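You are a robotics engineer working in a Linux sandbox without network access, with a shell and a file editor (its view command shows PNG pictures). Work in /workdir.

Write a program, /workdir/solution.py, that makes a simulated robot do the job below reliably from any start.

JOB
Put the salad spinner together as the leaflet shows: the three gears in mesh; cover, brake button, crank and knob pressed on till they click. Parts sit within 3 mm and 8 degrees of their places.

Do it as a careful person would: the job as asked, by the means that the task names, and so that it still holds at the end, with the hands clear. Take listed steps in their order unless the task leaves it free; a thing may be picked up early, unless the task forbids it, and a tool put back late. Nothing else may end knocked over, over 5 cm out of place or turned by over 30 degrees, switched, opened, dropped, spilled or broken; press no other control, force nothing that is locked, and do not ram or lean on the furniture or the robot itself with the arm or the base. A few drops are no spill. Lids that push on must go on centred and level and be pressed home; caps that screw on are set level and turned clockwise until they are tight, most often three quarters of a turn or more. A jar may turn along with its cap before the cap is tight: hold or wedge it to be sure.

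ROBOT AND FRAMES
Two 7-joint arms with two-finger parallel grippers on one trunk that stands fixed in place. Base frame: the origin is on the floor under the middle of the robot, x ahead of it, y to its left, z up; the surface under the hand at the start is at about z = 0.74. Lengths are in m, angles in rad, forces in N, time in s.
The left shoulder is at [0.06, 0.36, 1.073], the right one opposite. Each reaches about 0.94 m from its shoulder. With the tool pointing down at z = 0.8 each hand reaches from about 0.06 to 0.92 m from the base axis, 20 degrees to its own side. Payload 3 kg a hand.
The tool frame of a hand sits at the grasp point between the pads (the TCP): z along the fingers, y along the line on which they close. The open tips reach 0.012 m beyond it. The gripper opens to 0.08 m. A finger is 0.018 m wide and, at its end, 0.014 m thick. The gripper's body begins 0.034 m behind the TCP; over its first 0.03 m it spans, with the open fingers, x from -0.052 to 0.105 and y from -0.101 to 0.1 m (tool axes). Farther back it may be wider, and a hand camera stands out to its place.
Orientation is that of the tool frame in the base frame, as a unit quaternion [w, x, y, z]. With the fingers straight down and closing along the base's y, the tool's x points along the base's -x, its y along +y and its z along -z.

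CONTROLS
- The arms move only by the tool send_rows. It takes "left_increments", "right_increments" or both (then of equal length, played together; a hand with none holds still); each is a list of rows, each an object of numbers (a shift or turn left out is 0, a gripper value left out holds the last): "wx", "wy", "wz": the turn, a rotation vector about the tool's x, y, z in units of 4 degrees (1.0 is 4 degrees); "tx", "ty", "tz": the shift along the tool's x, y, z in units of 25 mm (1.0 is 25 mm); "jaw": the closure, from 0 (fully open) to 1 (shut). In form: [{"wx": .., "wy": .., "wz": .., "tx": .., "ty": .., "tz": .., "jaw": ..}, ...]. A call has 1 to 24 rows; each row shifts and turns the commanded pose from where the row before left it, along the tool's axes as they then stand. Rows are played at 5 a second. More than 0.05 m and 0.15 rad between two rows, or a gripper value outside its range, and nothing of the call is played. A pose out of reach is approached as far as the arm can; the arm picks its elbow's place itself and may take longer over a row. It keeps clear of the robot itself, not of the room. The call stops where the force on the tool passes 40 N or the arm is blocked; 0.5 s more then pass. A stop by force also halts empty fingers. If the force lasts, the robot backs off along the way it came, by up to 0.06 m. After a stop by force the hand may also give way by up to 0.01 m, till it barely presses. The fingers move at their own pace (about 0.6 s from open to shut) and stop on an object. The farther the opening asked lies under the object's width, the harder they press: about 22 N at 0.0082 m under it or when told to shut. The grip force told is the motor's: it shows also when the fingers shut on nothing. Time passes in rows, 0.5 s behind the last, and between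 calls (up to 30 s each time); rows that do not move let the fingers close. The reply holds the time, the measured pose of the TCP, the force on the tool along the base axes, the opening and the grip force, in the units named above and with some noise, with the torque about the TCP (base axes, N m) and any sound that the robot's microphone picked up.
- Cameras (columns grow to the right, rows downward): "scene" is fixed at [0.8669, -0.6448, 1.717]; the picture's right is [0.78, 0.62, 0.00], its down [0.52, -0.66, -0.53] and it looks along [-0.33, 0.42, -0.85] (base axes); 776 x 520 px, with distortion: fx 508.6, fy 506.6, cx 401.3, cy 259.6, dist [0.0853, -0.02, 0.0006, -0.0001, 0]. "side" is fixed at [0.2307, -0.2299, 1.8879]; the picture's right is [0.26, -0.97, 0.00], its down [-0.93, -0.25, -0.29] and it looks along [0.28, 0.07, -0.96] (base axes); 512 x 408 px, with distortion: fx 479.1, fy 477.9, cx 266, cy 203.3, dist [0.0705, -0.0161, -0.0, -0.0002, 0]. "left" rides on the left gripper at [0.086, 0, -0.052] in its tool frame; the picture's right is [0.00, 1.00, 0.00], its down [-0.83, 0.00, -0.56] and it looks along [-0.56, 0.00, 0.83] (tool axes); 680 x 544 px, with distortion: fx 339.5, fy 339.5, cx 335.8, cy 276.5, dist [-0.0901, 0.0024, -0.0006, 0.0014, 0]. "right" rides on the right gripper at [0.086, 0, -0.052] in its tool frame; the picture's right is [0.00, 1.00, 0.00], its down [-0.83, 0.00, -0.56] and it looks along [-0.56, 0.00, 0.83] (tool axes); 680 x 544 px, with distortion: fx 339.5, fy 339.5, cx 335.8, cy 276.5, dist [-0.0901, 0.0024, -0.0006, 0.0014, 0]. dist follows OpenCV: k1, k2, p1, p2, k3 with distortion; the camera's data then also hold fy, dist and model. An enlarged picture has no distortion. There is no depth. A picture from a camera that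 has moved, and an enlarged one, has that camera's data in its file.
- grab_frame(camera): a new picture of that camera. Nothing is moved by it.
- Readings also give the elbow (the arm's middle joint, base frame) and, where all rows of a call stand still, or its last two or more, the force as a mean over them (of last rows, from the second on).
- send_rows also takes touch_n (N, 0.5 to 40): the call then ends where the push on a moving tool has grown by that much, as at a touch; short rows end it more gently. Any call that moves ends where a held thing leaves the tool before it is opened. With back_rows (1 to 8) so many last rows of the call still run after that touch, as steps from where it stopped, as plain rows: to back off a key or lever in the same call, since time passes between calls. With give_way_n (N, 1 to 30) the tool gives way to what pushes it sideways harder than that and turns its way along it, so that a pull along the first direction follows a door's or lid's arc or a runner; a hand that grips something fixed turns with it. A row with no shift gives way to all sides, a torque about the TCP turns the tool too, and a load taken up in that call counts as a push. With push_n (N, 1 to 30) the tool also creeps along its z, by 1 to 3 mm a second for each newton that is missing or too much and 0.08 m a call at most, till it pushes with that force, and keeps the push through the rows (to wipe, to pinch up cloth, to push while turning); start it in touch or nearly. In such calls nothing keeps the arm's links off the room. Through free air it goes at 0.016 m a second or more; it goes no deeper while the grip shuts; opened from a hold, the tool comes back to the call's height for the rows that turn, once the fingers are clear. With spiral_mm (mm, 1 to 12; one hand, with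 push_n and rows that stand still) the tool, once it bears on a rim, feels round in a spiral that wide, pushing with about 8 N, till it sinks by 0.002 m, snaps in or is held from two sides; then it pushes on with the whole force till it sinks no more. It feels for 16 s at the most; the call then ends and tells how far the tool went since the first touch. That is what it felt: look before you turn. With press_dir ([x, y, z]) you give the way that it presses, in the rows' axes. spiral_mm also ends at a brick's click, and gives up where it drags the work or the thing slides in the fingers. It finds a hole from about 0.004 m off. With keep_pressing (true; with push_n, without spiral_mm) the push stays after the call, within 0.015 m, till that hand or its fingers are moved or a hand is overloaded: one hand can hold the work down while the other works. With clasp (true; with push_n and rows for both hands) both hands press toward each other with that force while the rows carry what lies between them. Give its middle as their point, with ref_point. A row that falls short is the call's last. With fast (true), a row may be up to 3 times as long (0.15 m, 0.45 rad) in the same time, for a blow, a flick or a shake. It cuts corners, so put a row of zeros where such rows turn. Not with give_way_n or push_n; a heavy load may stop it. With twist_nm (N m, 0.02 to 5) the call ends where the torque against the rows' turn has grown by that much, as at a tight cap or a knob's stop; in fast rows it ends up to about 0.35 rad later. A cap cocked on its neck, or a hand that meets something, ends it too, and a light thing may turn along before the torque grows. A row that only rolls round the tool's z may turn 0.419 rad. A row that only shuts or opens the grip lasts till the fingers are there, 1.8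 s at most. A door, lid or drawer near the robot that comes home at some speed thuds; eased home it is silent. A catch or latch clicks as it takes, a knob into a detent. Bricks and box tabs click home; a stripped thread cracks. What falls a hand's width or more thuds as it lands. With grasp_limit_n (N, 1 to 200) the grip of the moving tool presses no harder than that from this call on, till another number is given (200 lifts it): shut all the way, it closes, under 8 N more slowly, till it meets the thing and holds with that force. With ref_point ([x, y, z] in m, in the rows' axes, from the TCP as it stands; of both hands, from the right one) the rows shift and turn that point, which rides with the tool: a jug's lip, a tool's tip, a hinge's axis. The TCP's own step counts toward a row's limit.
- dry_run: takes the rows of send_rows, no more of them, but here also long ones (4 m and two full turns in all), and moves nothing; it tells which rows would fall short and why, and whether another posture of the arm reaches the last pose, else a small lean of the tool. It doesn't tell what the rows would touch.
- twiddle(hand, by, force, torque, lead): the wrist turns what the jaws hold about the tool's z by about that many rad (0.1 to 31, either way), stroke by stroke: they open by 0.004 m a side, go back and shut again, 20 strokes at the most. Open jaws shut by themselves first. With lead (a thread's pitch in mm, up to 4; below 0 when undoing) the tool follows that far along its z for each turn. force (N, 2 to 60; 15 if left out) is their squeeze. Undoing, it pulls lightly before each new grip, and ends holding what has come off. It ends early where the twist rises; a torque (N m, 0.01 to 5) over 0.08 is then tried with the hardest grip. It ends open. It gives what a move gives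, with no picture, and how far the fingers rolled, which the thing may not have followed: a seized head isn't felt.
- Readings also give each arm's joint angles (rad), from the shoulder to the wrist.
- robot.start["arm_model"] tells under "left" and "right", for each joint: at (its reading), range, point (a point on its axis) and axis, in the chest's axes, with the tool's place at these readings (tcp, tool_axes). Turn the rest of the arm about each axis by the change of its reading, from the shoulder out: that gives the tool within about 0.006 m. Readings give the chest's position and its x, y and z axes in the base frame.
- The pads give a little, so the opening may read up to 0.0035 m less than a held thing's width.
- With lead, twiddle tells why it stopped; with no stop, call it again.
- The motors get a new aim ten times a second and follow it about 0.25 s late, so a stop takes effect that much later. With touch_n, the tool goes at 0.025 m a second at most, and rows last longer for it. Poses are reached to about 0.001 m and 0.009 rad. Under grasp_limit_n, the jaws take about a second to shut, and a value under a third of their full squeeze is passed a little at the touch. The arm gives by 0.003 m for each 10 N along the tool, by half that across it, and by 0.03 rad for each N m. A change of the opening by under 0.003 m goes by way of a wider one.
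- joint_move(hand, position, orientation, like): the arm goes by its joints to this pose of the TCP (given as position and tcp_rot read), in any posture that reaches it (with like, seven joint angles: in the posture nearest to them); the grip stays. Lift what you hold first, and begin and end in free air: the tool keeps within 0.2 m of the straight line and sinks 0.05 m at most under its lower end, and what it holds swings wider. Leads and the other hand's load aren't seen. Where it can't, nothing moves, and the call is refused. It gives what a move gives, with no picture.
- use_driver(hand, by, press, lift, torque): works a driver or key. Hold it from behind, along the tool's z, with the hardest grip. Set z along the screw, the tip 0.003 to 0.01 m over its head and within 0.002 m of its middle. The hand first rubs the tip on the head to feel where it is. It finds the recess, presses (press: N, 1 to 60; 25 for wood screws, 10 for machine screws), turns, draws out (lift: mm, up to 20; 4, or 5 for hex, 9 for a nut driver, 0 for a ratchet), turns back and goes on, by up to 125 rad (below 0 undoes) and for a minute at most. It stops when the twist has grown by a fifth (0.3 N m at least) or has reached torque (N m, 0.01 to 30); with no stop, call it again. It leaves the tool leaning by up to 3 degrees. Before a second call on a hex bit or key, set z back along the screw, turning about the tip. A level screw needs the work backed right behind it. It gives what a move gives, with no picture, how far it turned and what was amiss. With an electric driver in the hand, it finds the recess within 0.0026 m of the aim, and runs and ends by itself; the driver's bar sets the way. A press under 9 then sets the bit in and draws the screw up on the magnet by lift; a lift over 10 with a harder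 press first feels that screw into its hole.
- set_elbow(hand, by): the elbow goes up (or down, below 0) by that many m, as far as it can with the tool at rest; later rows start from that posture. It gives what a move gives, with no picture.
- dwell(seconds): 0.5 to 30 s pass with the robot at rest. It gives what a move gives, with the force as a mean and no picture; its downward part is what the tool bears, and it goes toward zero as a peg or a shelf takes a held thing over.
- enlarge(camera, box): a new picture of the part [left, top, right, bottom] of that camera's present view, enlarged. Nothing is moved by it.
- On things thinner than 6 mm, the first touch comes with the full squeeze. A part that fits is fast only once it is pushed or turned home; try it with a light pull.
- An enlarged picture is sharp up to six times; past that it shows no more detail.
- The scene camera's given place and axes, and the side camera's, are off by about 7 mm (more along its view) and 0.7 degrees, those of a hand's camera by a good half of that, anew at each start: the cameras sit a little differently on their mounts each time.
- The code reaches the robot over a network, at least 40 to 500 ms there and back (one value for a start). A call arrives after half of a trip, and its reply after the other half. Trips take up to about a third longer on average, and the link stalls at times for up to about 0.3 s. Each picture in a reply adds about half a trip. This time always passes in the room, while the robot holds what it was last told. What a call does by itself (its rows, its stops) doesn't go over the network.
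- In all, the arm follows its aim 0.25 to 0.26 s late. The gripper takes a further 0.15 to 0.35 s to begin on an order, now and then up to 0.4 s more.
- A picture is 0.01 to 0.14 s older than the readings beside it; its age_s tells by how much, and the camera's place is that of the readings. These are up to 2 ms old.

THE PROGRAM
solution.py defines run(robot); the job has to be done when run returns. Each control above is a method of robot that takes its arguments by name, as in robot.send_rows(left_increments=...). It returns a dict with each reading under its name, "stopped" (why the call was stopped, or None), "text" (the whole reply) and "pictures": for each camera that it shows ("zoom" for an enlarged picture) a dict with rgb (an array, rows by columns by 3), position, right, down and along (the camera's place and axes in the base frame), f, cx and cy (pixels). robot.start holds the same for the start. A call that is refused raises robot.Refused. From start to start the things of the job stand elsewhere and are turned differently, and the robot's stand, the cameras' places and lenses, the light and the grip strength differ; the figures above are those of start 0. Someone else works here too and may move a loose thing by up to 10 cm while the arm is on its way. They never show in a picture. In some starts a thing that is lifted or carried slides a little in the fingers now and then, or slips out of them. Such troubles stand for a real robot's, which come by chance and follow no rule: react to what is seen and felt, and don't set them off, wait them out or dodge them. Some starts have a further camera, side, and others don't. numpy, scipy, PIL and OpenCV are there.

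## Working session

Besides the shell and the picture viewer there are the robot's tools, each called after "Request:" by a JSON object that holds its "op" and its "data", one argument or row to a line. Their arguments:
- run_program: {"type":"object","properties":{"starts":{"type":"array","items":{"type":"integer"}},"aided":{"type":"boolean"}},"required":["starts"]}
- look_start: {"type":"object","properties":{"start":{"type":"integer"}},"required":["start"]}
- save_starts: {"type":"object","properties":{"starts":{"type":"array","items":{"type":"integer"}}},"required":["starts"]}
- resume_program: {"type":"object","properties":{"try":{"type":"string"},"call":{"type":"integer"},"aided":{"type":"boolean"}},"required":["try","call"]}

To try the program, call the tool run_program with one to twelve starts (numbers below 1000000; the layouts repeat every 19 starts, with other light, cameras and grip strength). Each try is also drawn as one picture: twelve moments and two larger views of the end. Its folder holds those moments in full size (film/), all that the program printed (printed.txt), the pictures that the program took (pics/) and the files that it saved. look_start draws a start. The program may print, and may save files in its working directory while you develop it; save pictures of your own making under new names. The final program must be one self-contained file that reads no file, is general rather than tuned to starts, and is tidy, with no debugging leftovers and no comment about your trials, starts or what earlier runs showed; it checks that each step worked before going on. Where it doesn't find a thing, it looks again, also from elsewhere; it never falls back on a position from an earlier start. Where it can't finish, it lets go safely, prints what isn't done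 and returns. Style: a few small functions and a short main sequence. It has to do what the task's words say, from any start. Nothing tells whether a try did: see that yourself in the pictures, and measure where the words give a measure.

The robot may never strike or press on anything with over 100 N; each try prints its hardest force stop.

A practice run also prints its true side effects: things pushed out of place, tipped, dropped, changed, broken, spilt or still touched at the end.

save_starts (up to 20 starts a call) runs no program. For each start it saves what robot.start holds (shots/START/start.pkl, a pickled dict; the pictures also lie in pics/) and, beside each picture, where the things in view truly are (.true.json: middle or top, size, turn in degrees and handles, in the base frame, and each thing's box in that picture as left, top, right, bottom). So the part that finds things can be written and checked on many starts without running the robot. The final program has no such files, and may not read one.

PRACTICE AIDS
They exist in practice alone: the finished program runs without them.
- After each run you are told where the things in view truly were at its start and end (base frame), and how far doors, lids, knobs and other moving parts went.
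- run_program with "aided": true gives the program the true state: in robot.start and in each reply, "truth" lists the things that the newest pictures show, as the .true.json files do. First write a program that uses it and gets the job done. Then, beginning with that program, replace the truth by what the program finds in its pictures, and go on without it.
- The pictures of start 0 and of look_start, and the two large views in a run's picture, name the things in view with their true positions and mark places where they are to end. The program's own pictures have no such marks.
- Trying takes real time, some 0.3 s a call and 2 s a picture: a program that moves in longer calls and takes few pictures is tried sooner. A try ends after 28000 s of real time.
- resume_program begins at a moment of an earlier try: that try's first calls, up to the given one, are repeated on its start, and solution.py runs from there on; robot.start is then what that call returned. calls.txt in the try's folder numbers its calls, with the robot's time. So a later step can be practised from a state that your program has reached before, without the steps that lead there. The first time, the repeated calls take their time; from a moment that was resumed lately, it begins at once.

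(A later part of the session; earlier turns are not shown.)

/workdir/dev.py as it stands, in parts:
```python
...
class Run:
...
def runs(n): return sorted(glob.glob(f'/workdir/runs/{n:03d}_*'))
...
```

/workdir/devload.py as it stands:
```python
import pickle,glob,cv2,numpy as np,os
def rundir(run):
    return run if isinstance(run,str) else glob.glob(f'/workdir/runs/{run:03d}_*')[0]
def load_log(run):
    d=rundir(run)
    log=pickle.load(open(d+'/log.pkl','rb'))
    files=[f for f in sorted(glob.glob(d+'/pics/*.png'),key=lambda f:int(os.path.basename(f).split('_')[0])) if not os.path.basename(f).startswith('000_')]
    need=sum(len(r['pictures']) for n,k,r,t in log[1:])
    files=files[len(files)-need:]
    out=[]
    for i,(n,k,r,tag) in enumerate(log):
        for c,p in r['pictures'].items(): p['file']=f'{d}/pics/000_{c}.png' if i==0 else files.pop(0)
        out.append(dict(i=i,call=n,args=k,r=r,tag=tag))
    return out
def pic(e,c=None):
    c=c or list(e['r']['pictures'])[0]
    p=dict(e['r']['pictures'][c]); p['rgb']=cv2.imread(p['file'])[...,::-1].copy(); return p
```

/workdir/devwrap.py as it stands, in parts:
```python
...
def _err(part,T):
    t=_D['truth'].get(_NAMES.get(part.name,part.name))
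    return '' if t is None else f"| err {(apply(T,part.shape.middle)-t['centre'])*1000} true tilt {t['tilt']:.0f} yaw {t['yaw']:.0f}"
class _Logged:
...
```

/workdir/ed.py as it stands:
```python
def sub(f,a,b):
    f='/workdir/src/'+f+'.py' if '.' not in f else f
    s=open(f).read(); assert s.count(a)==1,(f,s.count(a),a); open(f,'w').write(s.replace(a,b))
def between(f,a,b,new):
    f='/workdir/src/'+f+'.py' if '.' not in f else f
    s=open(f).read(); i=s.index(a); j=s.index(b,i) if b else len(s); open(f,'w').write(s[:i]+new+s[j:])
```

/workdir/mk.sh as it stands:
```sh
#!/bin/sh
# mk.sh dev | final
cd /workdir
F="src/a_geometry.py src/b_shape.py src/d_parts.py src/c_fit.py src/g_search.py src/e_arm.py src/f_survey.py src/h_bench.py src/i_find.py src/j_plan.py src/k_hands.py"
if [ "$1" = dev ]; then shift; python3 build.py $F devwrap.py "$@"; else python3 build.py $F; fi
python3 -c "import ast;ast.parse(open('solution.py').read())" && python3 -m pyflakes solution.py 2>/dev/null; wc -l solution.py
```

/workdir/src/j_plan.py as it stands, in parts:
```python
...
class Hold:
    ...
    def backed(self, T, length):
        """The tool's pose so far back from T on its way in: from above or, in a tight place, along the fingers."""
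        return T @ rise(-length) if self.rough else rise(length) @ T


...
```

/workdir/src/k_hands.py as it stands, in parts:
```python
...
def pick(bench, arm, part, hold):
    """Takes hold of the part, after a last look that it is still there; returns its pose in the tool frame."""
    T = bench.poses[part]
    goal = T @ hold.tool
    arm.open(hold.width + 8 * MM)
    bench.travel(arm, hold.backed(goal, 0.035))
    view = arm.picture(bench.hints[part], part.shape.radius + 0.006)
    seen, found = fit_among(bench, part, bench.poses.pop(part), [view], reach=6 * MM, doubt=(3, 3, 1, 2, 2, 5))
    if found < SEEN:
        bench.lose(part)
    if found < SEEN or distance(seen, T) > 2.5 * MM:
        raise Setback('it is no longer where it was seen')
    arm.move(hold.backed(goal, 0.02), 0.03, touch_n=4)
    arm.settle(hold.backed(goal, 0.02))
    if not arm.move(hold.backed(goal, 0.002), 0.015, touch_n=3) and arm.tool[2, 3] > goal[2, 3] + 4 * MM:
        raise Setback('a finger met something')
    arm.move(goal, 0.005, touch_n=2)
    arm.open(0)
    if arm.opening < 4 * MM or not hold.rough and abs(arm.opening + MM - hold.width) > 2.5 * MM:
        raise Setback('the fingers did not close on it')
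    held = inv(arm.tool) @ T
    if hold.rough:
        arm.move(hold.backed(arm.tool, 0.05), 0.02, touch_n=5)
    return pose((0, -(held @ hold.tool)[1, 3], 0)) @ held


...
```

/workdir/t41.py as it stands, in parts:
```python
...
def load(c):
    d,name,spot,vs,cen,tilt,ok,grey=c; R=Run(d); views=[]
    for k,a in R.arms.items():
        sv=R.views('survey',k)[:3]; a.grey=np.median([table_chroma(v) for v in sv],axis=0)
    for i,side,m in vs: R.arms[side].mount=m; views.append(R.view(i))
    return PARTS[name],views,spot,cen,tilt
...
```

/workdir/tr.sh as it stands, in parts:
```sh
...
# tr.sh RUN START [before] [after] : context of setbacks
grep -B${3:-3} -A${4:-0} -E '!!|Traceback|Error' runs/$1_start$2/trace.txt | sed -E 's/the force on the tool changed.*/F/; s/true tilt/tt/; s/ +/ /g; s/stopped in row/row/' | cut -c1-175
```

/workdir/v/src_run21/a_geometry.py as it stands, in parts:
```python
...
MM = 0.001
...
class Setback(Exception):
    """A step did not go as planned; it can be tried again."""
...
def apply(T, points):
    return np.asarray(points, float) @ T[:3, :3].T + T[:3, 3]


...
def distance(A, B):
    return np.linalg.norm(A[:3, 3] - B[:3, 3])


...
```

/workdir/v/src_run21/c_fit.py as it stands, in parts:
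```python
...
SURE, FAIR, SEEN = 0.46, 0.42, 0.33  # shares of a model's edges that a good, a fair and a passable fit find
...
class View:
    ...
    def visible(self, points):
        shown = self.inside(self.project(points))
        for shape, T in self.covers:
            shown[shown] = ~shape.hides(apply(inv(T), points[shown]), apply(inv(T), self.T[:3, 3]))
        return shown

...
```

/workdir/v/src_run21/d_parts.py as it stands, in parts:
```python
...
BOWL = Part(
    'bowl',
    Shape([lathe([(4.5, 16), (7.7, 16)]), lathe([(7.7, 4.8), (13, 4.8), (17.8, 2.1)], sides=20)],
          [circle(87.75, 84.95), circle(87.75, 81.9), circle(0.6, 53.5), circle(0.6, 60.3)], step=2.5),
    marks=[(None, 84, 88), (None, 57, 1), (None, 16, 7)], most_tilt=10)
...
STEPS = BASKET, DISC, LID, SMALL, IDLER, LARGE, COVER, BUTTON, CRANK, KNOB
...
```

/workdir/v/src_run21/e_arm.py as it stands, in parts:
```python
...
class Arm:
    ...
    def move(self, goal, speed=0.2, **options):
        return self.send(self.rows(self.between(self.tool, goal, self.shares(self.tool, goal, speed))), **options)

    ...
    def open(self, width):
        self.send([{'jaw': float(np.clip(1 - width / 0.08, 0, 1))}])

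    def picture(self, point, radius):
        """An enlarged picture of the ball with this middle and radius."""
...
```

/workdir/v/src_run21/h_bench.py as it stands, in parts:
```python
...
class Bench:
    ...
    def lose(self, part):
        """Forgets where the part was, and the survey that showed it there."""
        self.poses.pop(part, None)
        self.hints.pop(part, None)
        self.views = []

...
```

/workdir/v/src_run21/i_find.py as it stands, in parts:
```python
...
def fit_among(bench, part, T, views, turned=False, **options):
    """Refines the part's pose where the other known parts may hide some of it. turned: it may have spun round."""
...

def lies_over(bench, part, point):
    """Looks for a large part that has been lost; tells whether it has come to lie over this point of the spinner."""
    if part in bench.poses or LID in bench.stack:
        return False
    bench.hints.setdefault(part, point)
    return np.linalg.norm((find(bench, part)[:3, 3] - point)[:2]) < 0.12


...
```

```bash
cd /workdir && python3 - <<'E'
from ed import *
between('k_hands',"    view = arm.picture(bench.hints[part], part.shape.radius + 0.006)\n    seen","    arm.move(hold.backed(goal, 0.02), 0.03","""    last_look(bench, arm, part)
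""")
sub('i_find','def lies_over(','''def last_look(bench, arm, part):
    """Forgets the pose of a part about to be taken, and sees that it is still there unless the spinner hides it."""
    T, point = bench.poses.pop(part), bench.hints[part]
    view = arm.picture(point, part.shape.radius + 0.006)
    view.covers += [(other.shape, bench.poses[other]) for other in bench.stack]
    if view.visible(point[None])[0]:
        seen, found = fit_among(bench, part, T, [view], reach=6 * MM, doubt=(3, 3, 1, 2, 2, 5))
        if found < SEEN:
            bench.lose(part)
        if found < SEEN or distance(seen, T) > 2.5 * MM:
            raise Setback('it is no longer where it was seen')


def lies_over(''')
E
sed -n 1,22p src/k_hands.py; cat > t56.py <<'E'
# is the middle visible in ordinary last looks?
from dev import *
import collections
P={p.name:p for p in (BOWL,*STEPS)}; C=collections.Counter()
for d in runs(21)+runs(22):
    R=Run(d); F=pickle.load(open(d+'/fits.pkl','rb'))
    for kind,name,T,vs,r,k,poses in F:
        if kind=='among' and k.get('doubt')==(3,3,1,2,2,5):
            i,side,m=vs[0]; R.arms[side].mount=m; v=R.view(i); p=P[name]
            b=poses['bowl'][:3,3]
            v.covers+=[(P[n].shape,X) for n,X in poses.items() if n!=name and np.linalg.norm((X[:3,3]-b)[:2])<.07]
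            vis=bool(v.visible(apply(T,p.shape.middle)[None])[0]); C[name,vis,bool(r[1]>SEEN)]+=1
for k in sorted(C): print(k,C[k])
E
python3 t56.py
```

```text
# ---------------------------------------------------------------- handling

def pick(bench, arm, part, hold):
    """Takes hold of the part, after a last look that it is still there; returns its pose in the tool frame."""
    T = bench.poses[part]
    goal = T @ hold.tool
    arm.open(hold.width + 8 * MM)
    bench.travel(arm, hold.backed(goal, 0.035))
    last_look(bench, arm, part)
    arm.move(hold.backed(goal, 0.02), 0.03, touch_n=4)
    arm.settle(hold.backed(goal, 0.02))
    if not arm.move(hold.backed(goal, 0.002), 0.015, touch_n=3) and arm.tool[2, 3] > goal[2, 3] + 4 * MM:
        raise Setback('a finger met something')
    arm.move(goal, 0.005, touch_n=2)
    arm.open(0)
    if arm.opening < 4 * MM or not hold.rough and abs(arm.opening + MM - hold.width) > 2.5 * MM:
        raise Setback('the fingers did not close on it')
    held = inv(arm.tool) @ T
    if hold.rough:
        arm.move(hold.backed(arm.tool, 0.05), 0.02, touch_n=5)
    return pose((0, -(held @ hold.tool)[1, 3], 0)) @ held

('basket', True, True) 26
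('brake button', True, True) 13
('cover', True, False) 1
('cover', True, True) 13
('crank', True, False) 1
('crank', True, True) 14
('disc', True, True) 25
('idler gear', False, False) 63
('idler gear', True, True) 21
('knob', True, False) 1
('knob', True, True) 15
('large gear', True, False) 1
('large gear', True, True) 13
('lid', True, True) 24
('small gear', False, False) 65
('small gear', True, True) 34
```

```bash
cd /workdir && ./mk.sh dev exp8.py
```

```text
1663 solution.py
```

Request:
{"op": "run_program", "data": {
  "starts": [228,229,230,231,232,233,240,241,242,243,244,245],
  "aided": true
}}

```text
start 228: the program ran to its end; ended at 1335 s after 521 calls; force stops 1, the hardest at 40 N; side effects: none; picture: runs/023_start228/film.png
truly, at the start (base frame, m): spinner bowl middle [0.596, -0.099, 0.784], turned -89.0 degrees; spinner basket middle [0.656, 0.299, 0.786], turned -14.0 degrees; drive disc middle [0.667, 0.09, 0.775], turned -180.0 degrees; spinner lid middle [0.632, -0.307, 0.768], turned -176.0 degrees; small gear middle [0.418, 0.33, 0.744], turned -113.0 degrees; idler gear middle [0.452, 0.071, 0.754], turned -156.0 degrees; large gear middle [0.519, 0.118, 0.772], turned 176.0 degrees; gear cover middle [0.666, -0.553, 0.769], turned -113.0 degrees; brake button middle [0.541, -0.526, 0.763], turned 44.0 degrees; spinner crank middle [0.441, -0.102, 0.753], turned -64.0 degrees; spinner knob middle [0.557, -0.448, 0.766], turned 38.0 degrees; prep board middle [0.587, -0.37, 0.746], turned -91.0 degrees; prep board middle [0.59, 0.179, 0.746], turned -91.0 degrees; spinner leaflet middle [0.873, -0.023, 0.873], turned -93.0 degrees
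truly, at the end (base frame, m): spinner bowl middle [0.664, -0.179, 0.816], turned -78.0 degrees; spinner basket middle [0.664, -0.178, 0.814], turned 36.0 degrees; drive disc middle [0.696, -0.199, 0.842], turned -144.0 degrees; spinner lid middle [0.701, -0.203, 0.847], turned -77.0 degrees; small gear middle [0.708, -0.207, 0.852], turned -79.0 degrees; idler gear middle [0.723, -0.207, 0.833], turned -139.0 degrees; large gear middle [0.503, 0.102, 0.772], turned 179.0 degrees; gear cover middle [0.659, -0.582, 0.769], turned -114.0 degrees; brake button middle [0.534, -0.548, 0.763], turned 41.0 degrees; spinner crank middle [0.441, -0.102, 0.753], turned -64.0 degrees; spinner knob middle [0.555, -0.471, 0.766], turned 34.0 degrees
large gear: the spinner is no longer where it was seen
Stopped because the lid is nowhere to be seen. Not fitted: large gear, cover, brake button, crank, knob.

start 229: the program ran to its end; ended at 1281 s after 499 calls; force stops 0; side effects: none; picture: runs/023_start229/film.png
truly, at the start (base frame, m): spinner bowl middle [0.589, 0.005, 0.784], turned -90.0 degrees; spinner basket middle [0.641, 0.426, 0.786], turned 77.0 degrees; drive disc middle [0.634, 0.191, 0.775], turned -90.0 degrees; spinner lid middle [0.626, -0.193, 0.768], turned -90.0 degrees; small gear middle [0.427, 0.372, 0.744], turned -28.0 degrees; idler gear middle [0.453, 0.454, 0.752], turned 22.0 degrees; large gear middle [0.437, 0.075, 0.76], turned 38.0 degrees; gear cover middle [0.714, -0.405, 0.769], turned -55.0 degrees; brake button middle [0.458, -0.309, 0.763], turned -102.0 degrees; spinner crank middle [0.404, -0.112, 0.753], turned -74.0 degrees; spinner knob middle [0.411, -0.237, 0.752], turned -99.0 degrees;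 prep board middle [0.584, -0.271, 0.746], turned -90.0 degrees; prep board middle [0.584, 0.281, 0.746], turned -90.0 degrees
truly, at the end (base frame, m): spinner bowl middle [0.581, 0.023, 0.784], turned -92.0 degrees; spinner basket middle [0.515, 0.287, 0.786], turned 92.0 degrees; drive disc middle [0.554, -0.206, 0.775], turned -70.0 degrees; spinner lid middle [0.554, -0.206, 0.776], turned -88.0 degrees; small gear middle [0.427, 0.372, 0.744], turned -28.0 degrees; idler gear middle [0.453, 0.454, 0.752], turned 22.0 degrees; large gear middle [0.437, 0.075, 0.76], turned 38.0 degrees; gear cover middle [0.714, -0.405, 0.769], turned -55.0 degrees; brake button middle [0.458, -0.309, 0.763], turned -102.0 degrees; spinner crank middle [0.404, -0.112, 0.753], turned -74.0 degrees; spinner knob middle [0.411, -0.237, 0.752], turned -99.0 degrees
lid: it would not go on
disc: it has been knocked off
disc: the fingers did not close on it
Stopped because the disc is nowhere to be seen. Not fitted: disc, lid, small gear, idler gear, large gear, cover, brake button, crank, knob.

start 230: the program ran to its end; ended at 1756 s after 794 calls; force stops 0; side effects: none; picture: runs/023_start230/film.png
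truly, at the start (base frame, m): spinner bowl middle [0.486, -0.094, 0.784], turned -94.0 degrees; spinner basket middle [0.58, 0.351, 0.786], turned -46.0 degrees; drive disc middle [0.533, 0.132, 0.775], turned 28.0 degrees; spinner lid middle [0.526, -0.293, 0.768], turned -90.0 degrees; small gear middle [0.328, 0.104, 0.744], turned 49.0 degrees; idler gear middle [0.302, 0.26, 0.745], turned 75.0 degrees; large gear middle [0.388, 0.368, 0.767], turned 64.0 degrees; gear cover middle [0.631, -0.479, 0.768], turned 179.0 degrees; brake button middle [0.616, -0.172, 0.751], turned 111.0 degrees; spinner crank middle [0.295, -0.204, 0.753], turned -43.0 degrees; spinner knob middle [0.391, -0.313, 0.766], turned -125.0 degrees; prep board middle [0.48, 0.187, 0.746], turned -87.0 degrees; spinner leaflet middle [0.783, -0.134, 0.873], turned -78.0 degrees; prep board middle [0.484, -0.371, 0.746], turned -90.0 degrees
truly, at the end (base frame, m): spinner bowl middle [0.487, -0.103, 0.784], turned -83.0 degrees; spinner basket middle [0.487, -0.103, 0.782], turned -48.0 degrees; drive disc middle [0.487, -0.103, 0.829], turned 12.0 degrees; spinner lid middle [0.488, -0.104, 0.838], turned -83.0 degrees; small gear middle [0.487, -0.103, 0.847], turned 102.0 degrees; idler gear middle [0.508, -0.116, 0.847], turned -119.0 degrees; large gear middle [0.494, -0.148, 0.863], turned 86.0 degrees; gear cover middle [0.491, -0.131, 0.851], turned -83.0 degrees; brake button middle [0.481, -0.05, 0.843], turned 89.0 degrees; spinner crank middle [0.494, -0.13, 0.884], turned 91.0 degrees; spinner knob middle [0.494, -0.11, 0.892], turned -118.0 degrees
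crank: the spinner is no longer where it was seen
crank: it would not go on
crank: it would not go on
The salad spinner is put together.

start 231: the program ran to its end; ended at 1579 s after 761 calls; force stops 2, the hardest at 40 N; side effects: none; picture: runs/023_start231/film.png
truly, at the start (base frame, m): spinner bowl middle [0.546, -0.044, 0.784], turned -89.0 degrees; spinner basket middle [0.584, 0.362, 0.786], turned -132.0 degrees; drive disc middle [0.584, 0.141, 0.775], turned -90.0 degrees; spinner lid middle [0.575, -0.237, 0.768], turned -90.0 degrees; small gear middle [0.412, 0.449, 0.744], turned -47.0 degrees; idler gear middle [0.385, 0.397, 0.745], turned 89.0 degrees; large gear middle [0.451, 0.133, 0.772], turned -144.0 degrees; gear cover middle [0.645, -0.428, 0.771], turned 104.0 degrees; brake button middle [0.696, -0.287, 0.751], turned -25.0 degrees; spinner crank middle [0.363, -0.033, 0.753], turned 19.0 degrees; spinner knob middle [0.518, -0.522, 0.754], turned -57.0 degrees; prep board middle [0.533, -0.316, 0.746], turned -90.0 degrees; prep board middle [0.534, 0.231, 0.746], turned -90.0 degrees; spinner leaflet middle [0.828, -0.062, 0.873], turned -89.0 degrees
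truly, at the end (base frame, m): spinner bowl middle [0.572, -0.046, 0.784], turned -71.0 degrees; spinner basket middle [0.573, -0.046, 0.782], turned -104.0 degrees; drive disc middle [0.573, -0.046, 0.829], turned -44.0 degrees; spinner lid middle [0.573, -0.047, 0.838], turned -41.0 degrees; small gear middle [0.573, -0.045, 0.847], turned 136.0 degrees; idler gear middle [0.598, -0.043, 0.847], turned 80.0 degrees; large gear middle [0.607, -0.076, 0.863], turned -43.0 degrees; gear cover middle [0.594, -0.065, 0.851], turned -41.0 degrees; brake button middle [0.532, -0.011, 0.843], turned 55.0 degrees; spinner crank middle [0.594, -0.063, 0.884], turned 137.0 degrees; spinner knob middle [0.58, -0.05, 0.892], turned -63.0 degrees
large gear: the spinner is no longer where it was seen
crank: it has shifted in the fingers
The salad spinner is put together.

start 232: the program ran to its end; ended at 1006 s after 538 calls; force stops 0; side effects: none; picture: runs/023_start232/film.png
truly, at the start (base frame, m): spinner bowl middle [0.639, -0.095, 0.784], turned -90.0 degrees; spinner basket middle [0.694, 0.371, 0.783], turned -165.0 degrees; drive disc middle [0.684, 0.091, 0.775], turned -90.0 degrees; spinner lid middle [0.676, -0.293, 0.768], turned -90.0 degrees; small gear middle [0.449, 0.096, 0.744], turned 48.0 degrees; idler gear middle [0.475, 0.035, 0.745], turned -171.0 degrees; large gear middle [0.514, 0.386, 0.76], turned -34.0 degrees; gear cover middle [0.703, -0.575, 0.767], turned -115.0 degrees; brake button middle [0.486, -0.488, 0.751], turned 95.0 degrees; spinner crank middle [0.467, -0.243, 0.753], turned 8.0 degrees; spinner knob middle [0.557, -0.337, 0.766], turned 55.0 degrees; prep board middle [0.634, 0.181, 0.746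], turned -90.0 degrees; prep board middle [0.634, -0.371, 0.746], turned -90.0 degrees
truly, at the end (base frame, m): spinner bowl middle [0.634, -0.098, 0.784], turned -85.0 degrees; spinner basket middle [0.634, -0.097, 0.782], turned -175.0 degrees; drive disc middle [0.634, -0.098, 0.829], turned -58.0 degrees; spinner lid middle [0.635, -0.098, 0.838], turned -59.0 degrees; small gear middle [0.634, -0.098, 0.847], turned -58.0 degrees; idler gear middle [0.659, -0.102, 0.847], turned 152.0 degrees; large gear middle [0.658, -0.137, 0.863], turned -62.0 degrees; gear cover middle [0.649, -0.122, 0.851], turned -60.0 degrees; brake button middle [0.607, -0.052, 0.843], turned -177.0 degrees; spinner crank middle [0.65, -0.121, 0.884], turned 118.0 degrees; spinner knob middle [0.641, -0.103, 0.892], turned 59.0 degrees
The salad spinner is put together.

start 233: the program ran to its end; ended at 1986 s after 978 calls; force stops 2, the hardest at 41 N; side effects: none; picture: runs/023_start233/film.png
truly, at the start (base frame, m): spinner bowl middle [0.618, -0.102, 0.784], turned 6.0 degrees; spinner basket middle [0.7, 0.288, 0.786], turned 66.0 degrees; drive disc middle [0.634, 0.091, 0.775], turned -90.0 degrees; spinner lid middle [0.615, -0.311, 0.768], turned -91.0 degrees; small gear middle [0.425, 0.224, 0.744], turned -15.0 degrees; idler gear middle [0.488, 0.069, 0.757], turned 66.0 degrees; large gear middle [0.396, 0.035, 0.76], turned 135.0 degrees; gear cover middle [0.478, -0.572, 0.768], turned 117.0 degrees; brake button middle [0.741, -0.441, 0.751], turned 6.0 degrees; spinner crank middle [0.399, -0.401, 0.753], turned 97.0 degrees; spinner knob middle [0.491, -0.26, 0.766], turned 120.0 degrees; prep board middle [0.584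, 0.181, 0.746], turned -90.0 degrees; prep board middle [0.573, -0.389, 0.746], turned -91.0 degrees
truly, at the end (base frame, m): spinner bowl middle [0.691, -0.07, 0.784], turned -12.0 degrees; spinner basket middle [0.691, -0.07, 0.782], turned 52.0 degrees; drive disc middle [0.689, -0.095, 0.82], turned -41.0 degrees; spinner lid middle [0.558, -0.246, 0.768], turned -74.0 degrees; small gear middle [0.729, -0.188, 0.744], turned 6.0 degrees; idler gear middle [0.581, -0.255, 0.777], turned -74.0 degrees; large gear middle [0.571, -0.289, 0.792], turned 19.0 degrees; gear cover middle [0.566, -0.273, 0.781], turned -74.0 degrees; brake button middle [0.544, -0.194, 0.773], turned 49.0 degrees; spinner crank middle [0.588, -0.077, 0.753], turned 90.0 degrees; spinner knob middle [0.463, -0.278, 0.766], turned 112.0 degrees
lid: it slipped out of the fingers
large gear: it has shifted in the fingers
brake button: it would not go on
brake button: the way was blocked
brake button: the way was blocked
crank: the way was blocked
crank: the way was blocked
crank: the way was blocked
crank: the way was blocked
crank: the way was blocked
crank: the way was blocked
crank: the way was blocked
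crank: the way was blocked
crank: the way was blocked
crank: the way was blocked
crank: the way was blocked
crank: the way was blocked
crank: the way was blocked
Stopped because the crank would not go into its place. Not fitted: crank, knob.

start 240: the program ran to its end; ended at 1435 s after 637 calls; force stops 0; side effects: none; picture: runs/023_start240/film.png
truly, at the start (base frame, m): spinner bowl middle [0.486, -0.033, 0.784], turned -85.0 degrees; spinner basket middle [0.422, 0.481, 0.78], turned 31.0 degrees; drive disc middle [0.505, 0.249, 0.775], turned -104.0 degrees; spinner lid middle [0.521, -0.244, 0.768], turned -89.0 degrees; small gear middle [0.696, 0.267, 0.744], turned -86.0 degrees; idler gear middle [0.294, 0.182, 0.745], turned 50.0 degrees; large gear middle [0.334, -0.074, 0.76], turned 67.0 degrees; gear cover middle [0.558, -0.464, 0.771], turned -134.0 degrees; brake button middle [0.365, -0.306, 0.763], turned 36.0 degrees; spinner crank middle [0.302, -0.195, 0.753], turned -146.0 degrees; spinner knob middle [0.362, -0.476, 0.766], turned -90.0 degrees; prep board middle [0.48, -0.322, 0.746], turned -89.0 degrees; prep board middle [0.472, 0.263, 0.746], turned -92.0 degrees; spinner leaflet middle [0.763, -0.004, 0.873], turned -98.0 degrees
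truly, at the end (base frame, m): spinner bowl middle [0.488, -0.025, 0.784], turned -86.0 degrees; spinner basket middle [0.488, -0.025, 0.782], turned 30.0 degrees; drive disc middle [0.488, -0.025, 0.829], turned -91.0 degrees; spinner lid middle [0.488, -0.025, 0.838], turned -88.0 degrees; small gear middle [0.484, -0.008, 0.844], turned -178.0 degrees; idler gear middle [0.508, -0.04, 0.847], turned -177.0 degrees; large gear middle [0.49, -0.07, 0.862], turned 0.0 degrees; gear cover middle [0.489, -0.053, 0.851], turned -88.0 degrees; brake button middle [0.487, 0.029, 0.843], turned 37.0 degrees; spinner crank middle [0.49, -0.052, 0.884], turned 90.0 degrees; spinner knob middle [0.49, -0.033, 0.893], turned -97.0 degrees
The salad spinner is put together.

start 241: the program ran to its end; ended at 1978 s after 971 calls; force stops 3, the hardest at 42 N; side effects: none; picture: runs/023_start241/film.png
truly, at the start (base frame, m): spinner bowl middle [0.677, -0.005, 0.784], turned -96.0 degrees; spinner basket middle [0.824, 0.376, 0.786], turned -11.0 degrees; drive disc middle [0.654, 0.2, 0.775], turned -178.0 degrees; spinner lid middle [0.719, -0.235, 0.768], turned 103.0 degrees; small gear middle [0.501, 0.328, 0.744], turned 156.0 degrees; idler gear middle [0.691, 0.441, 0.757], turned -71.0 degrees; large gear middle [0.572, 0.428, 0.772], turned 123.0 degrees; gear cover middle [0.583, -0.5, 0.766], turned -43.0 degrees; brake button middle [0.529, 0.11, 0.751], turned 70.0 degrees; spinner crank middle [0.502, 0.053, 0.753], turned 77.0 degrees; spinner knob middle [0.802, -0.378, 0.766], turned -17.0 degrees; prep board middle [0.674, -0.287, 0.746], turned -91.0 degrees; prep board middle [0.7, 0.277, 0.746], turned -88.0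 degrees
truly, at the end (base frame, m): spinner bowl middle [0.68, -0.001, 0.784], turned -98.0 degrees; spinner basket middle [0.679, -0.001, 0.782], turned 0.0 degrees; drive disc middle [0.679, -0.001, 0.829], turned -180.0 degrees; spinner lid middle [0.717, -0.146, 0.805], turned -56.0 degrees; small gear middle [0.729, -0.204, 0.769], turned 34.0 degrees; idler gear middle [0.743, -0.153, 0.808], turned -177.0 degrees; large gear middle [0.743, -0.192, 0.804], turned 126.0 degrees; gear cover middle [0.732, -0.173, 0.803], turned -56.0 degrees; brake button middle [0.691, -0.109, 0.836], turned 100.0 degrees; spinner crank middle [0.53, 0.006, 0.753], turned 111.0 degrees; spinner knob middle [0.802, -0.378, 0.766], turned -17.0 degrees
crank: it would not go on
crank: it would not go on
crank: the way was blocked
crank: the way was blocked
crank: the way was blocked
crank: the way was blocked
crank: the way was blocked
crank: the way was blocked
crank: the way was blocked
crank: the way was blocked
crank: the way was blocked
crank: the way was blocked
crank: the way was blocked
Stopped because the crank would not go into its place. Not fitted: crank, knob.

start 242: the program ran to its end; ended at 1806 s after 675 calls; force stops 0; side effects: none; picture: runs/023_start242/film.png
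truly, at the start (base frame, m): spinner bowl middle [0.526, -0.143, 0.784], turned -89.0 degrees; spinner basket middle [0.618, 0.289, 0.786], turned 176.0 degrees; drive disc middle [0.584, 0.041, 0.775], turned -90.0 degrees; spinner lid middle [0.531, -0.344, 0.768], turned -172.0 degrees; small gear middle [0.348, -0.002, 0.744], turned 171.0 degrees; idler gear middle [0.408, -0.015, 0.757], turned -50.0 degrees; large gear middle [0.364, 0.174, 0.76], turned -89.0 degrees; gear cover middle [0.686, -0.517, 0.768], turned -18.0 degrees; brake button middle [0.676, -0.175, 0.751], turned 156.0 degrees; spinner crank middle [0.376, -0.322, 0.759], turned 172.0 degrees; spinner knob middle [0.386, -0.564, 0.754], turned -108.0 degrees; prep board middle [0.534, -0.421, 0.746], turned -90.0 degrees; prep board middle [0.534, 0.131, 0.746], turned -90.0 degrees; spinner leaflet middle [0.814, -0.066, 0.873], turned -94.0 degrees
truly, at the end (base frame, m): spinner bowl middle [0.57, -0.181, 0.784], turned -88.0 degrees; spinner basket middle [0.57, -0.181, 0.782], turned -179.0 degrees; drive disc middle [0.57, -0.18, 0.829], turned -59.0 degrees; spinner lid middle [0.57, -0.18, 0.838], turned -60.0 degrees; small gear middle [0.57, -0.181, 0.847], turned 122.0 degrees; idler gear middle [0.595, -0.184, 0.847], turned -28.0 degrees; large gear middle [0.449, 0.06, 0.772], turned 120.0 degrees; gear cover middle [0.694, -0.543, 0.767], turned -4.0 degrees; brake button middle [0.676, -0.175, 0.751], turned 156.0 degrees; spinner crank middle [0.378, -0.323, 0.753], turned 169.0 degrees; spinner knob middle [0.386, -0.564, 0.754], turned -108.0 degrees; prep board middle [0.544, -0.447, 0.746], turned -95.0 degrees
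basket: it slipped out of the fingers
disc: it is no longer where it was seen
idler gear: it is no longer where it was seen
large gear: the spinner is no longer where it was seen
Stopped because the lid is nowhere to be seen. Not fitted: large gear, cover, brake button, crank, knob.

start 243: the program ran to its end; ended at 1597 s after 861 calls; force stops 0; side effects: none; picture: runs/023_start243/film.png
truly, at the start (base frame, m): spinner bowl middle [0.583, -0.148, 0.784], turned -87.0 degrees; spinner basket middle [0.655, 0.275, 0.786], turned 17.0 degrees; drive disc middle [0.634, 0.041, 0.775], turned -90.0 degrees; spinner lid middle [0.626, -0.343, 0.768], turned -90.0 degrees; small gear middle [0.404, 0.136, 0.744], turned 74.0 degrees; idler gear middle [0.48, 0.242, 0.757], turned 51.0 degrees; large gear middle [0.41, -0.135, 0.76], turned -97.0 degrees; gear cover middle [0.496, -0.621, 0.767], turned -94.0 degrees; brake button middle [0.427, -0.457, 0.751], turned -31.0 degrees; spinner crank middle [0.441, -0.295, 0.761], turned -172.0 degrees; spinner knob middle [0.511, -0.474, 0.766], turned 12.0 degrees; prep board middle [0.584, 0.131, 0.746], turned -90.0 degrees; prep board middle [0.584, -0.421, 0.746], turned -90.0 degrees; spinner leaflet middle [0.879, -0.198, 0.873], turned -83.0 degrees
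truly, at the end (base frame, m): spinner bowl middle [0.59, -0.141, 0.784], turned -84.0 degrees; spinner basket middle [0.59, -0.141, 0.782], turned 28.0 degrees; drive disc middle [0.59, -0.14, 0.829], turned -88.0 degrees; spinner lid middle [0.591, -0.14, 0.838], turned -84.0 degrees; small gear middle [0.599, -0.125, 0.844], turned 27.0 degrees; idler gear middle [0.611, -0.154, 0.847], turned 3.0 degrees; large gear middle [0.595, -0.185, 0.862], turned 5.0 degrees; gear cover middle [0.594, -0.167, 0.852], turned -84.0 degrees; brake button middle [0.585, -0.086, 0.843], turned 37.0 degrees; spinner crank middle [0.594, -0.168, 0.884], turned 95.0 degrees; spinner knob middle [0.592, -0.149, 0.893], turned -142.0 degrees; prep board middle [0.584, -0.421, 0.746], turned -90.0 degrees
cover: it slipped out of the fingers
crank: it slipped out of the fingers
The salad spinner is put together.

start 244: the program ran to its end; ended at 1347 s after 700 calls; force stops 0; side effects: none; picture: runs/023_start244/film.png
truly, at the start (base frame, m): spinner bowl middle [0.687, 0.058, 0.784], turned -90.0 degrees; spinner basket middle [0.553, 0.237, 0.786], turned 179.0 degrees; drive disc middle [0.726, 0.254, 0.775], turned -87.0 degrees; spinner lid middle [0.727, -0.148, 0.768], turned -94.0 degrees; small gear middle [0.677, 0.45, 0.756], turned 165.0 degrees; idler gear middle [0.659, 0.395, 0.757], turned 17.0 degrees; large gear middle [0.552, 0.026, 0.76], turned -54.0 degrees; gear cover middle [0.554, -0.175, 0.771], turned 63.0 degrees; brake button middle [0.506, -0.369, 0.751], turned 176.0 degrees; spinner crank middle [0.832, -0.351, 0.753], turned 134.0 degrees; spinner knob middle [0.642, -0.384, 0.766], turned 127.0 degrees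; prep board middle [0.672, 0.341, 0.746], turned -87.0 degrees; prep board middle [0.68, -0.223, 0.746], turned -94.0 degrees
truly, at the end (base frame, m): spinner bowl middle [0.688, 0.058, 0.784], turned -90.0 degrees; spinner basket middle [0.687, 0.058, 0.782], turned 178.0 degrees; drive disc middle [0.688, 0.058, 0.829], turned -59.0 degrees; spinner lid middle [0.688, 0.057, 0.838], turned -59.0 degrees; small gear middle [0.688, 0.058, 0.847], turned -64.0 degrees; idler gear middle [0.712, 0.054, 0.847], turned 125.0 degrees; large gear middle [0.711, 0.019, 0.863], turned -62.0 degrees; gear cover middle [0.702, 0.033, 0.851], turned -59.0 degrees; brake button middle [0.66, 0.104, 0.843], turned -61.0 degrees; spinner crank middle [0.702, 0.035, 0.884], turned 118.0 degrees; spinner knob middle [0.693, 0.052, 0.892], turned 121.0 degrees
The salad spinner is put together.

start 245: the program ran to its end; ended at 1758 s after 816 calls; force stops 0; side effects: none; picture: runs/023_start245/film.png
truly, at the start (base frame, m): spinner bowl middle [0.631, 0.099, 0.784], turned -92.0 degrees; spinner basket middle [0.742, 0.534, 0.786], turned -58.0 degrees; drive disc middle [0.684, 0.291, 0.775], turned -90.0 degrees; spinner lid middle [0.676, -0.093, 0.768], turned -90.0 degrees; small gear middle [0.462, 0.326, 0.744], turned -160.0 degrees; idler gear middle [0.54, 0.291, 0.757], turned -158.0 degrees; large gear middle [0.452, 0.199, 0.76], turned -112.0 degrees; gear cover middle [0.658, -0.273, 0.771], turned 22.0 degrees; brake button middle [0.462, -0.055, 0.751], turned 30.0 degrees; spinner crank middle [0.788, -0.298, 0.759], turned -39.0 degrees; spinner knob middle [0.568, -0.368, 0.754], turned 87.0 degrees; prep board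 middle [0.634, -0.171, 0.746], turned -90.0 degrees; prep board middle [0.634, 0.381, 0.746], turned -90.0 degrees
truly, at the end (base frame, m): spinner bowl middle [0.638, 0.106, 0.784], turned -91.0 degrees; spinner basket middle [0.638, 0.106, 0.782], turned -60.0 degrees; drive disc middle [0.639, 0.106, 0.829], turned -61.0 degrees; spinner lid middle [0.639, 0.106, 0.838], turned -61.0 degrees; small gear middle [0.639, 0.105, 0.847], turned 120.0 degrees; idler gear middle [0.663, 0.102, 0.847], turned 150.0 degrees; large gear middle [0.66, 0.067, 0.863], turned 31.0 degrees; gear cover middle [0.652, 0.082, 0.851], turned -61.0 degrees; brake button middle [0.612, 0.153, 0.843], turned -153.0 degrees; spinner crank middle [0.651, 0.082, 0.884], turned 122.0 degrees; spinner knob middle [0.64, 0.099, 0.892], turned 86.0 degrees
The salad spinner is put together.
```

```bash
cd /workdir; sed -n '/===== disc/,$p' runs/023_start229/trace.txt | sed -E 's/the force on the tool changed.*/F/; s/true tilt/tt/; s/ +/ /g; s/stopped in row/row/' | cut -c1-150 | head -75
```

```text
 431 #192 ===== disc
 431 #193 choose left 281 tool tilt 0 lean 0 head -74 -> [589. 4. 806.] yaw 2.3 tilt 0.0 head -73 turn 0 [ 0. 0. 28.5] 0s 
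 442 #197 fit disc 1 moved [-0.2 -0. 0.5] yaw -0.2 tilt 0.3 q 0.72 | err [-0.2 -0.8 0.2] tt 0 yaw -90
 455 #205 picked disc opening 12.5 off [0.2 0. 0.2]
 459 #207 in hand moved [-0.3 -0.5 -0.1] [-0.2 0.4 0.1] q 0.63 | err [ 0.2 -0.4 0.8] tt 0 yaw -90
 464 #209 pre off [-0. 0.1 14.8] [-0.1 -0.2 0.3]
 467 #210 push touch off [ 0.3 -0.6 5.3] F [-0.4, -0.6, 0.4] open 0.0125 row 13 (left hand): the force on the to
 470 #211 push 3 off [ 0.3 -0.7 5.2] F [-0.85, 0.22, 2.49] open 0.0125 
 470 #211 press False
 473 #213 in hand moved [ 0. -0. -0.] [0. 0. 0.] q 0.64 | err [-0.5 -1.3 0.3] tt 1 yaw -90
 483 #218 pre off [-0.8 -0.6 15.1] [-0.1 0.2 -0.2]
 487 #219 push touch off [0.9 0.8 0.3] F [0.3, -1.0, 0.6] open 0.0125 row 16 (left hand): the force on the to
 490 #220 push 3 off [1. 0.6 0.2] F [-0.59, 0.21, 2.56] open 0.0125 
 490 #220 press True
 503 #229 fit disc 2 moved [-0.5 0.9 -0.1] yaw 0.3 tilt 0.2 q 0.66 | err [-0.5 0.4 -0.1] tt 0 yaw -60
 503 #229 in place disc True [0.5 1.4 0.1] rel yaw 30.1
 503 #229 ===== lid
 511 #231 choose right 162 tool tilt 0 lean 0 head 110 -> [589.5 5.4 821.6] yaw -57.6 tilt 0.0 head 142 turn 270 [ 0. 0. 22.5] 0s 
 520 #235 fit lid 1 moved [-0.4 1.1 -0.3] yaw 0.0 tilt 0.3 q 0.63 | err [-0.6 0.5 -0.6] tt 0 yaw -90
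 535 #243 picked lid opening 21.7 off [-0. 0. 0.6]
 538 #245 in hand moved [-2.9 0.2 8.2] [ 0.2 -5.5 -6.2] q 0.58 | err [-0.5 0.8 0.1] tt 6 yaw -52
 549 #250 pre off [ 0.3 0.1 34.2] [0.1 0.2 0.3]
 554 #251 push touch off [ 0.5 -0.1 6.7] F [0.0, -0.2, -0.5] open 0.0211 
 556 #252 push touch off [0.6 0.3 3.4] F [0.4, -0.1, 0.4] open 0.0064 row 5 (right hand): the force on the to
 558 #253 push 3 off [0.5 0.2 3.4] F [-0.07, -0.43, 1.9] open 0.0064 
 563 #254 push 4 off [0.6 0.3 3.3] F [-0.9, 0.8, 3.5] open 0.0064 
 563 #254 press False
 567 #256 in hand moved [-1.2 1.1 10.5] [-0.4 0.4 0.2] q 0.59 | err [-0.4 0.2 -0.8] tt 1 yaw -58
 574 #261 pre off [ 0.2 -0.7 34.1] [-0.5 -0.2 -0.4]
 580 #262 push touch off [ 0.2 -0.1 5.6] F [0.4, -0.8, -1.0] open 0.0064 
 583 #263 push touch off [-0.3 -0.3 -2.9] F [-0.4, 0.2, -1.1] open 0.0064 
 585 #264 push 3 off [ 0.1 -0.3 -6.6] F [-0.58, -0.28, -0.37] open 0.0064 
 585 #264 press False
 590 #266 in hand moved [ 0.1 -0.2 -0. ] [ 0.1 -0. 0.5] q 0.58 | err [-1.1 0. -0.8] tt 1 yaw -58
 593 #267 pre off [ 0. -0.3 33.8] [-0. -0.1 0.1]
 599 #268 push touch off [-0.2 -0.8 6.6] F [-0.1, -0.7, -0.8] open 0.0064 
 601 #269 push touch off [ 0.2 -0.5 0.4] F [0.3, -1.2, -0.1] open 0.0064 row 8 (right hand): the force on the to
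 604 #270 push 3 off [ 0.5 -0.4 -4. ] F [-0.72, -0.32, -0.15] open 0.0064 
 604 #270 press False
 608 #272 in hand moved [-0.2 -0.2 0. ] [-0.1 0. 1.3] q 0.58 | err [-0.1 -0.4 -0.3] tt 0 yaw -59
 617 #277 pre off [ 0.3 0.6 33.3] [-0. -0.1 -0.2]
 622 #278 push touch off [ 0.5 -0.1 6.3] F [0.4, 0.0, -1.5] open 0.0064 
 625 #279 push touch off [ 0.6 -0.3 0.1] F [-3.3, -0.5, -0.9] open 0.0064 row 7 (right hand): the force on the to
 627 #280 push 3 off [ 0.4 -0.2 -3. ] F [-1.23, 0.1, -0.18] open 0.0064 
 631 #281 push 4 off [ 0.8 -0.6 -7.3] F [-1.5, -0.9, 5.4] open 0.0064 
 631 #281 press False
 636 #283 choose right 1 tool tilt 5 lean 0 head 138 -> [ 556. -210. 752.1] yaw -90.0 tilt 0.0 head 110 turn None [ 0. 0. 23.1] 0s 
 644 #286 stopped in set_down lid : row 7 (right hand): F
 649 #288 !! transfer lid it would not go on
 663 #295 fit disc 2 moved [0.5 3.6 0.4] yaw -1.2 tilt 4.7 q 0.33 | err [ 34.7 216.4 54.3] tt 0 yaw -70
 672 #301 search lid l [595.8 18.9 792.1] yaw -104.2 tilt 158.1 q 0.23 59s | err [ 41. 219.1 1.8] tt 0 yaw -88
 728 #314 survey done
 744 #321 search lid r [ 554. -206.6 759.5] yaw -88.4 tilt 0.4 q 0.64 2s | err [-0.1 -0.6 -1. ] tt 0 yaw -88
 763 #328 search disc l [588.1 6.5 800.8] yaw 81.4 tilt 3.0 q 0.33 26s | err [ 34.9 213.4 48.6] tt 0 yaw -70
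 820 #342 survey done
 853 #356 survey done
 869 #364 search disc l [392. -84.9 759.9] yaw -3.6 tilt 47.4 q 0.16 22s | err [-178.8 120.3 0.3] tt 0 yaw -70
 869 #364 ===== disc
 869 #365 choose left 380 tool tilt 3 lean 0 head -72 -> [589. 4. 806.] yaw 62.3 tilt 0.0 head -91 turn 60 [ 0. 0. 28.5] 0s 
 901 #369 fit disc 1 moved [-0.8 -0.5 0.5] yaw -1.1 tilt 2.2 q 0.38 | err [ 34.1 212.4 49.1] tt 0 yaw -70
 917 #377 !! transfer disc the fingers did not close on it
 926 #384 fit basket 2 moved [ 0.5 0.7 -0.4] yaw 1.9 tilt 0.0 q 0.58 | err [-0.2 -0.2 -0.2] tt 0 yaw 78
 935 #390 search disc l [587. 10. 824.1] yaw 97.9 tilt 175.8 q 0.42 20s | err [ 33.3 214.4 26.3] tt 0 yaw -70
 982 #403 survey done
 1019 #418 survey done
 1035 #426 search disc l [ 402.4 -104.4 778. ] yaw 87.8 tilt 47.1 q 0.26 21s | err [-168.4 101.7 18.5] tt 0 yaw -70
 1035 #426 choose left 169 None None 0s 
 1076 #429 choose right 179 None None 0s 
 1076 #430 choose left 169 tool tilt 24 lean 160 head -80 -> [539.4 192.2 821.3] yaw 90.0 tilt 105.2 head -81 turn None [-1.2 -0.2 19.6] 1s ROUGH
 1101 #442 picked disc opening 21.3 off [ 0.3 -0. 0.7]
 1110 #446 stopped in set_down disc : row 7 (left hand): F
 1124 #455 fit basket 2 moved [ 7.6 12.1 1.9] yaw -0.1 tilt 1.3 q 0.08 | err [ 81.7 -270.5 -2.3] tt 0 yaw 92
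 1134 #461 search disc l [476.8 234.8 940.1] yaw 77.3 tilt 44.5 q 0.30 29s | err [-61.4 443.6 181.4] tt 0 yaw -70
 1190 #474 survey done
 1224 #488 survey done
```

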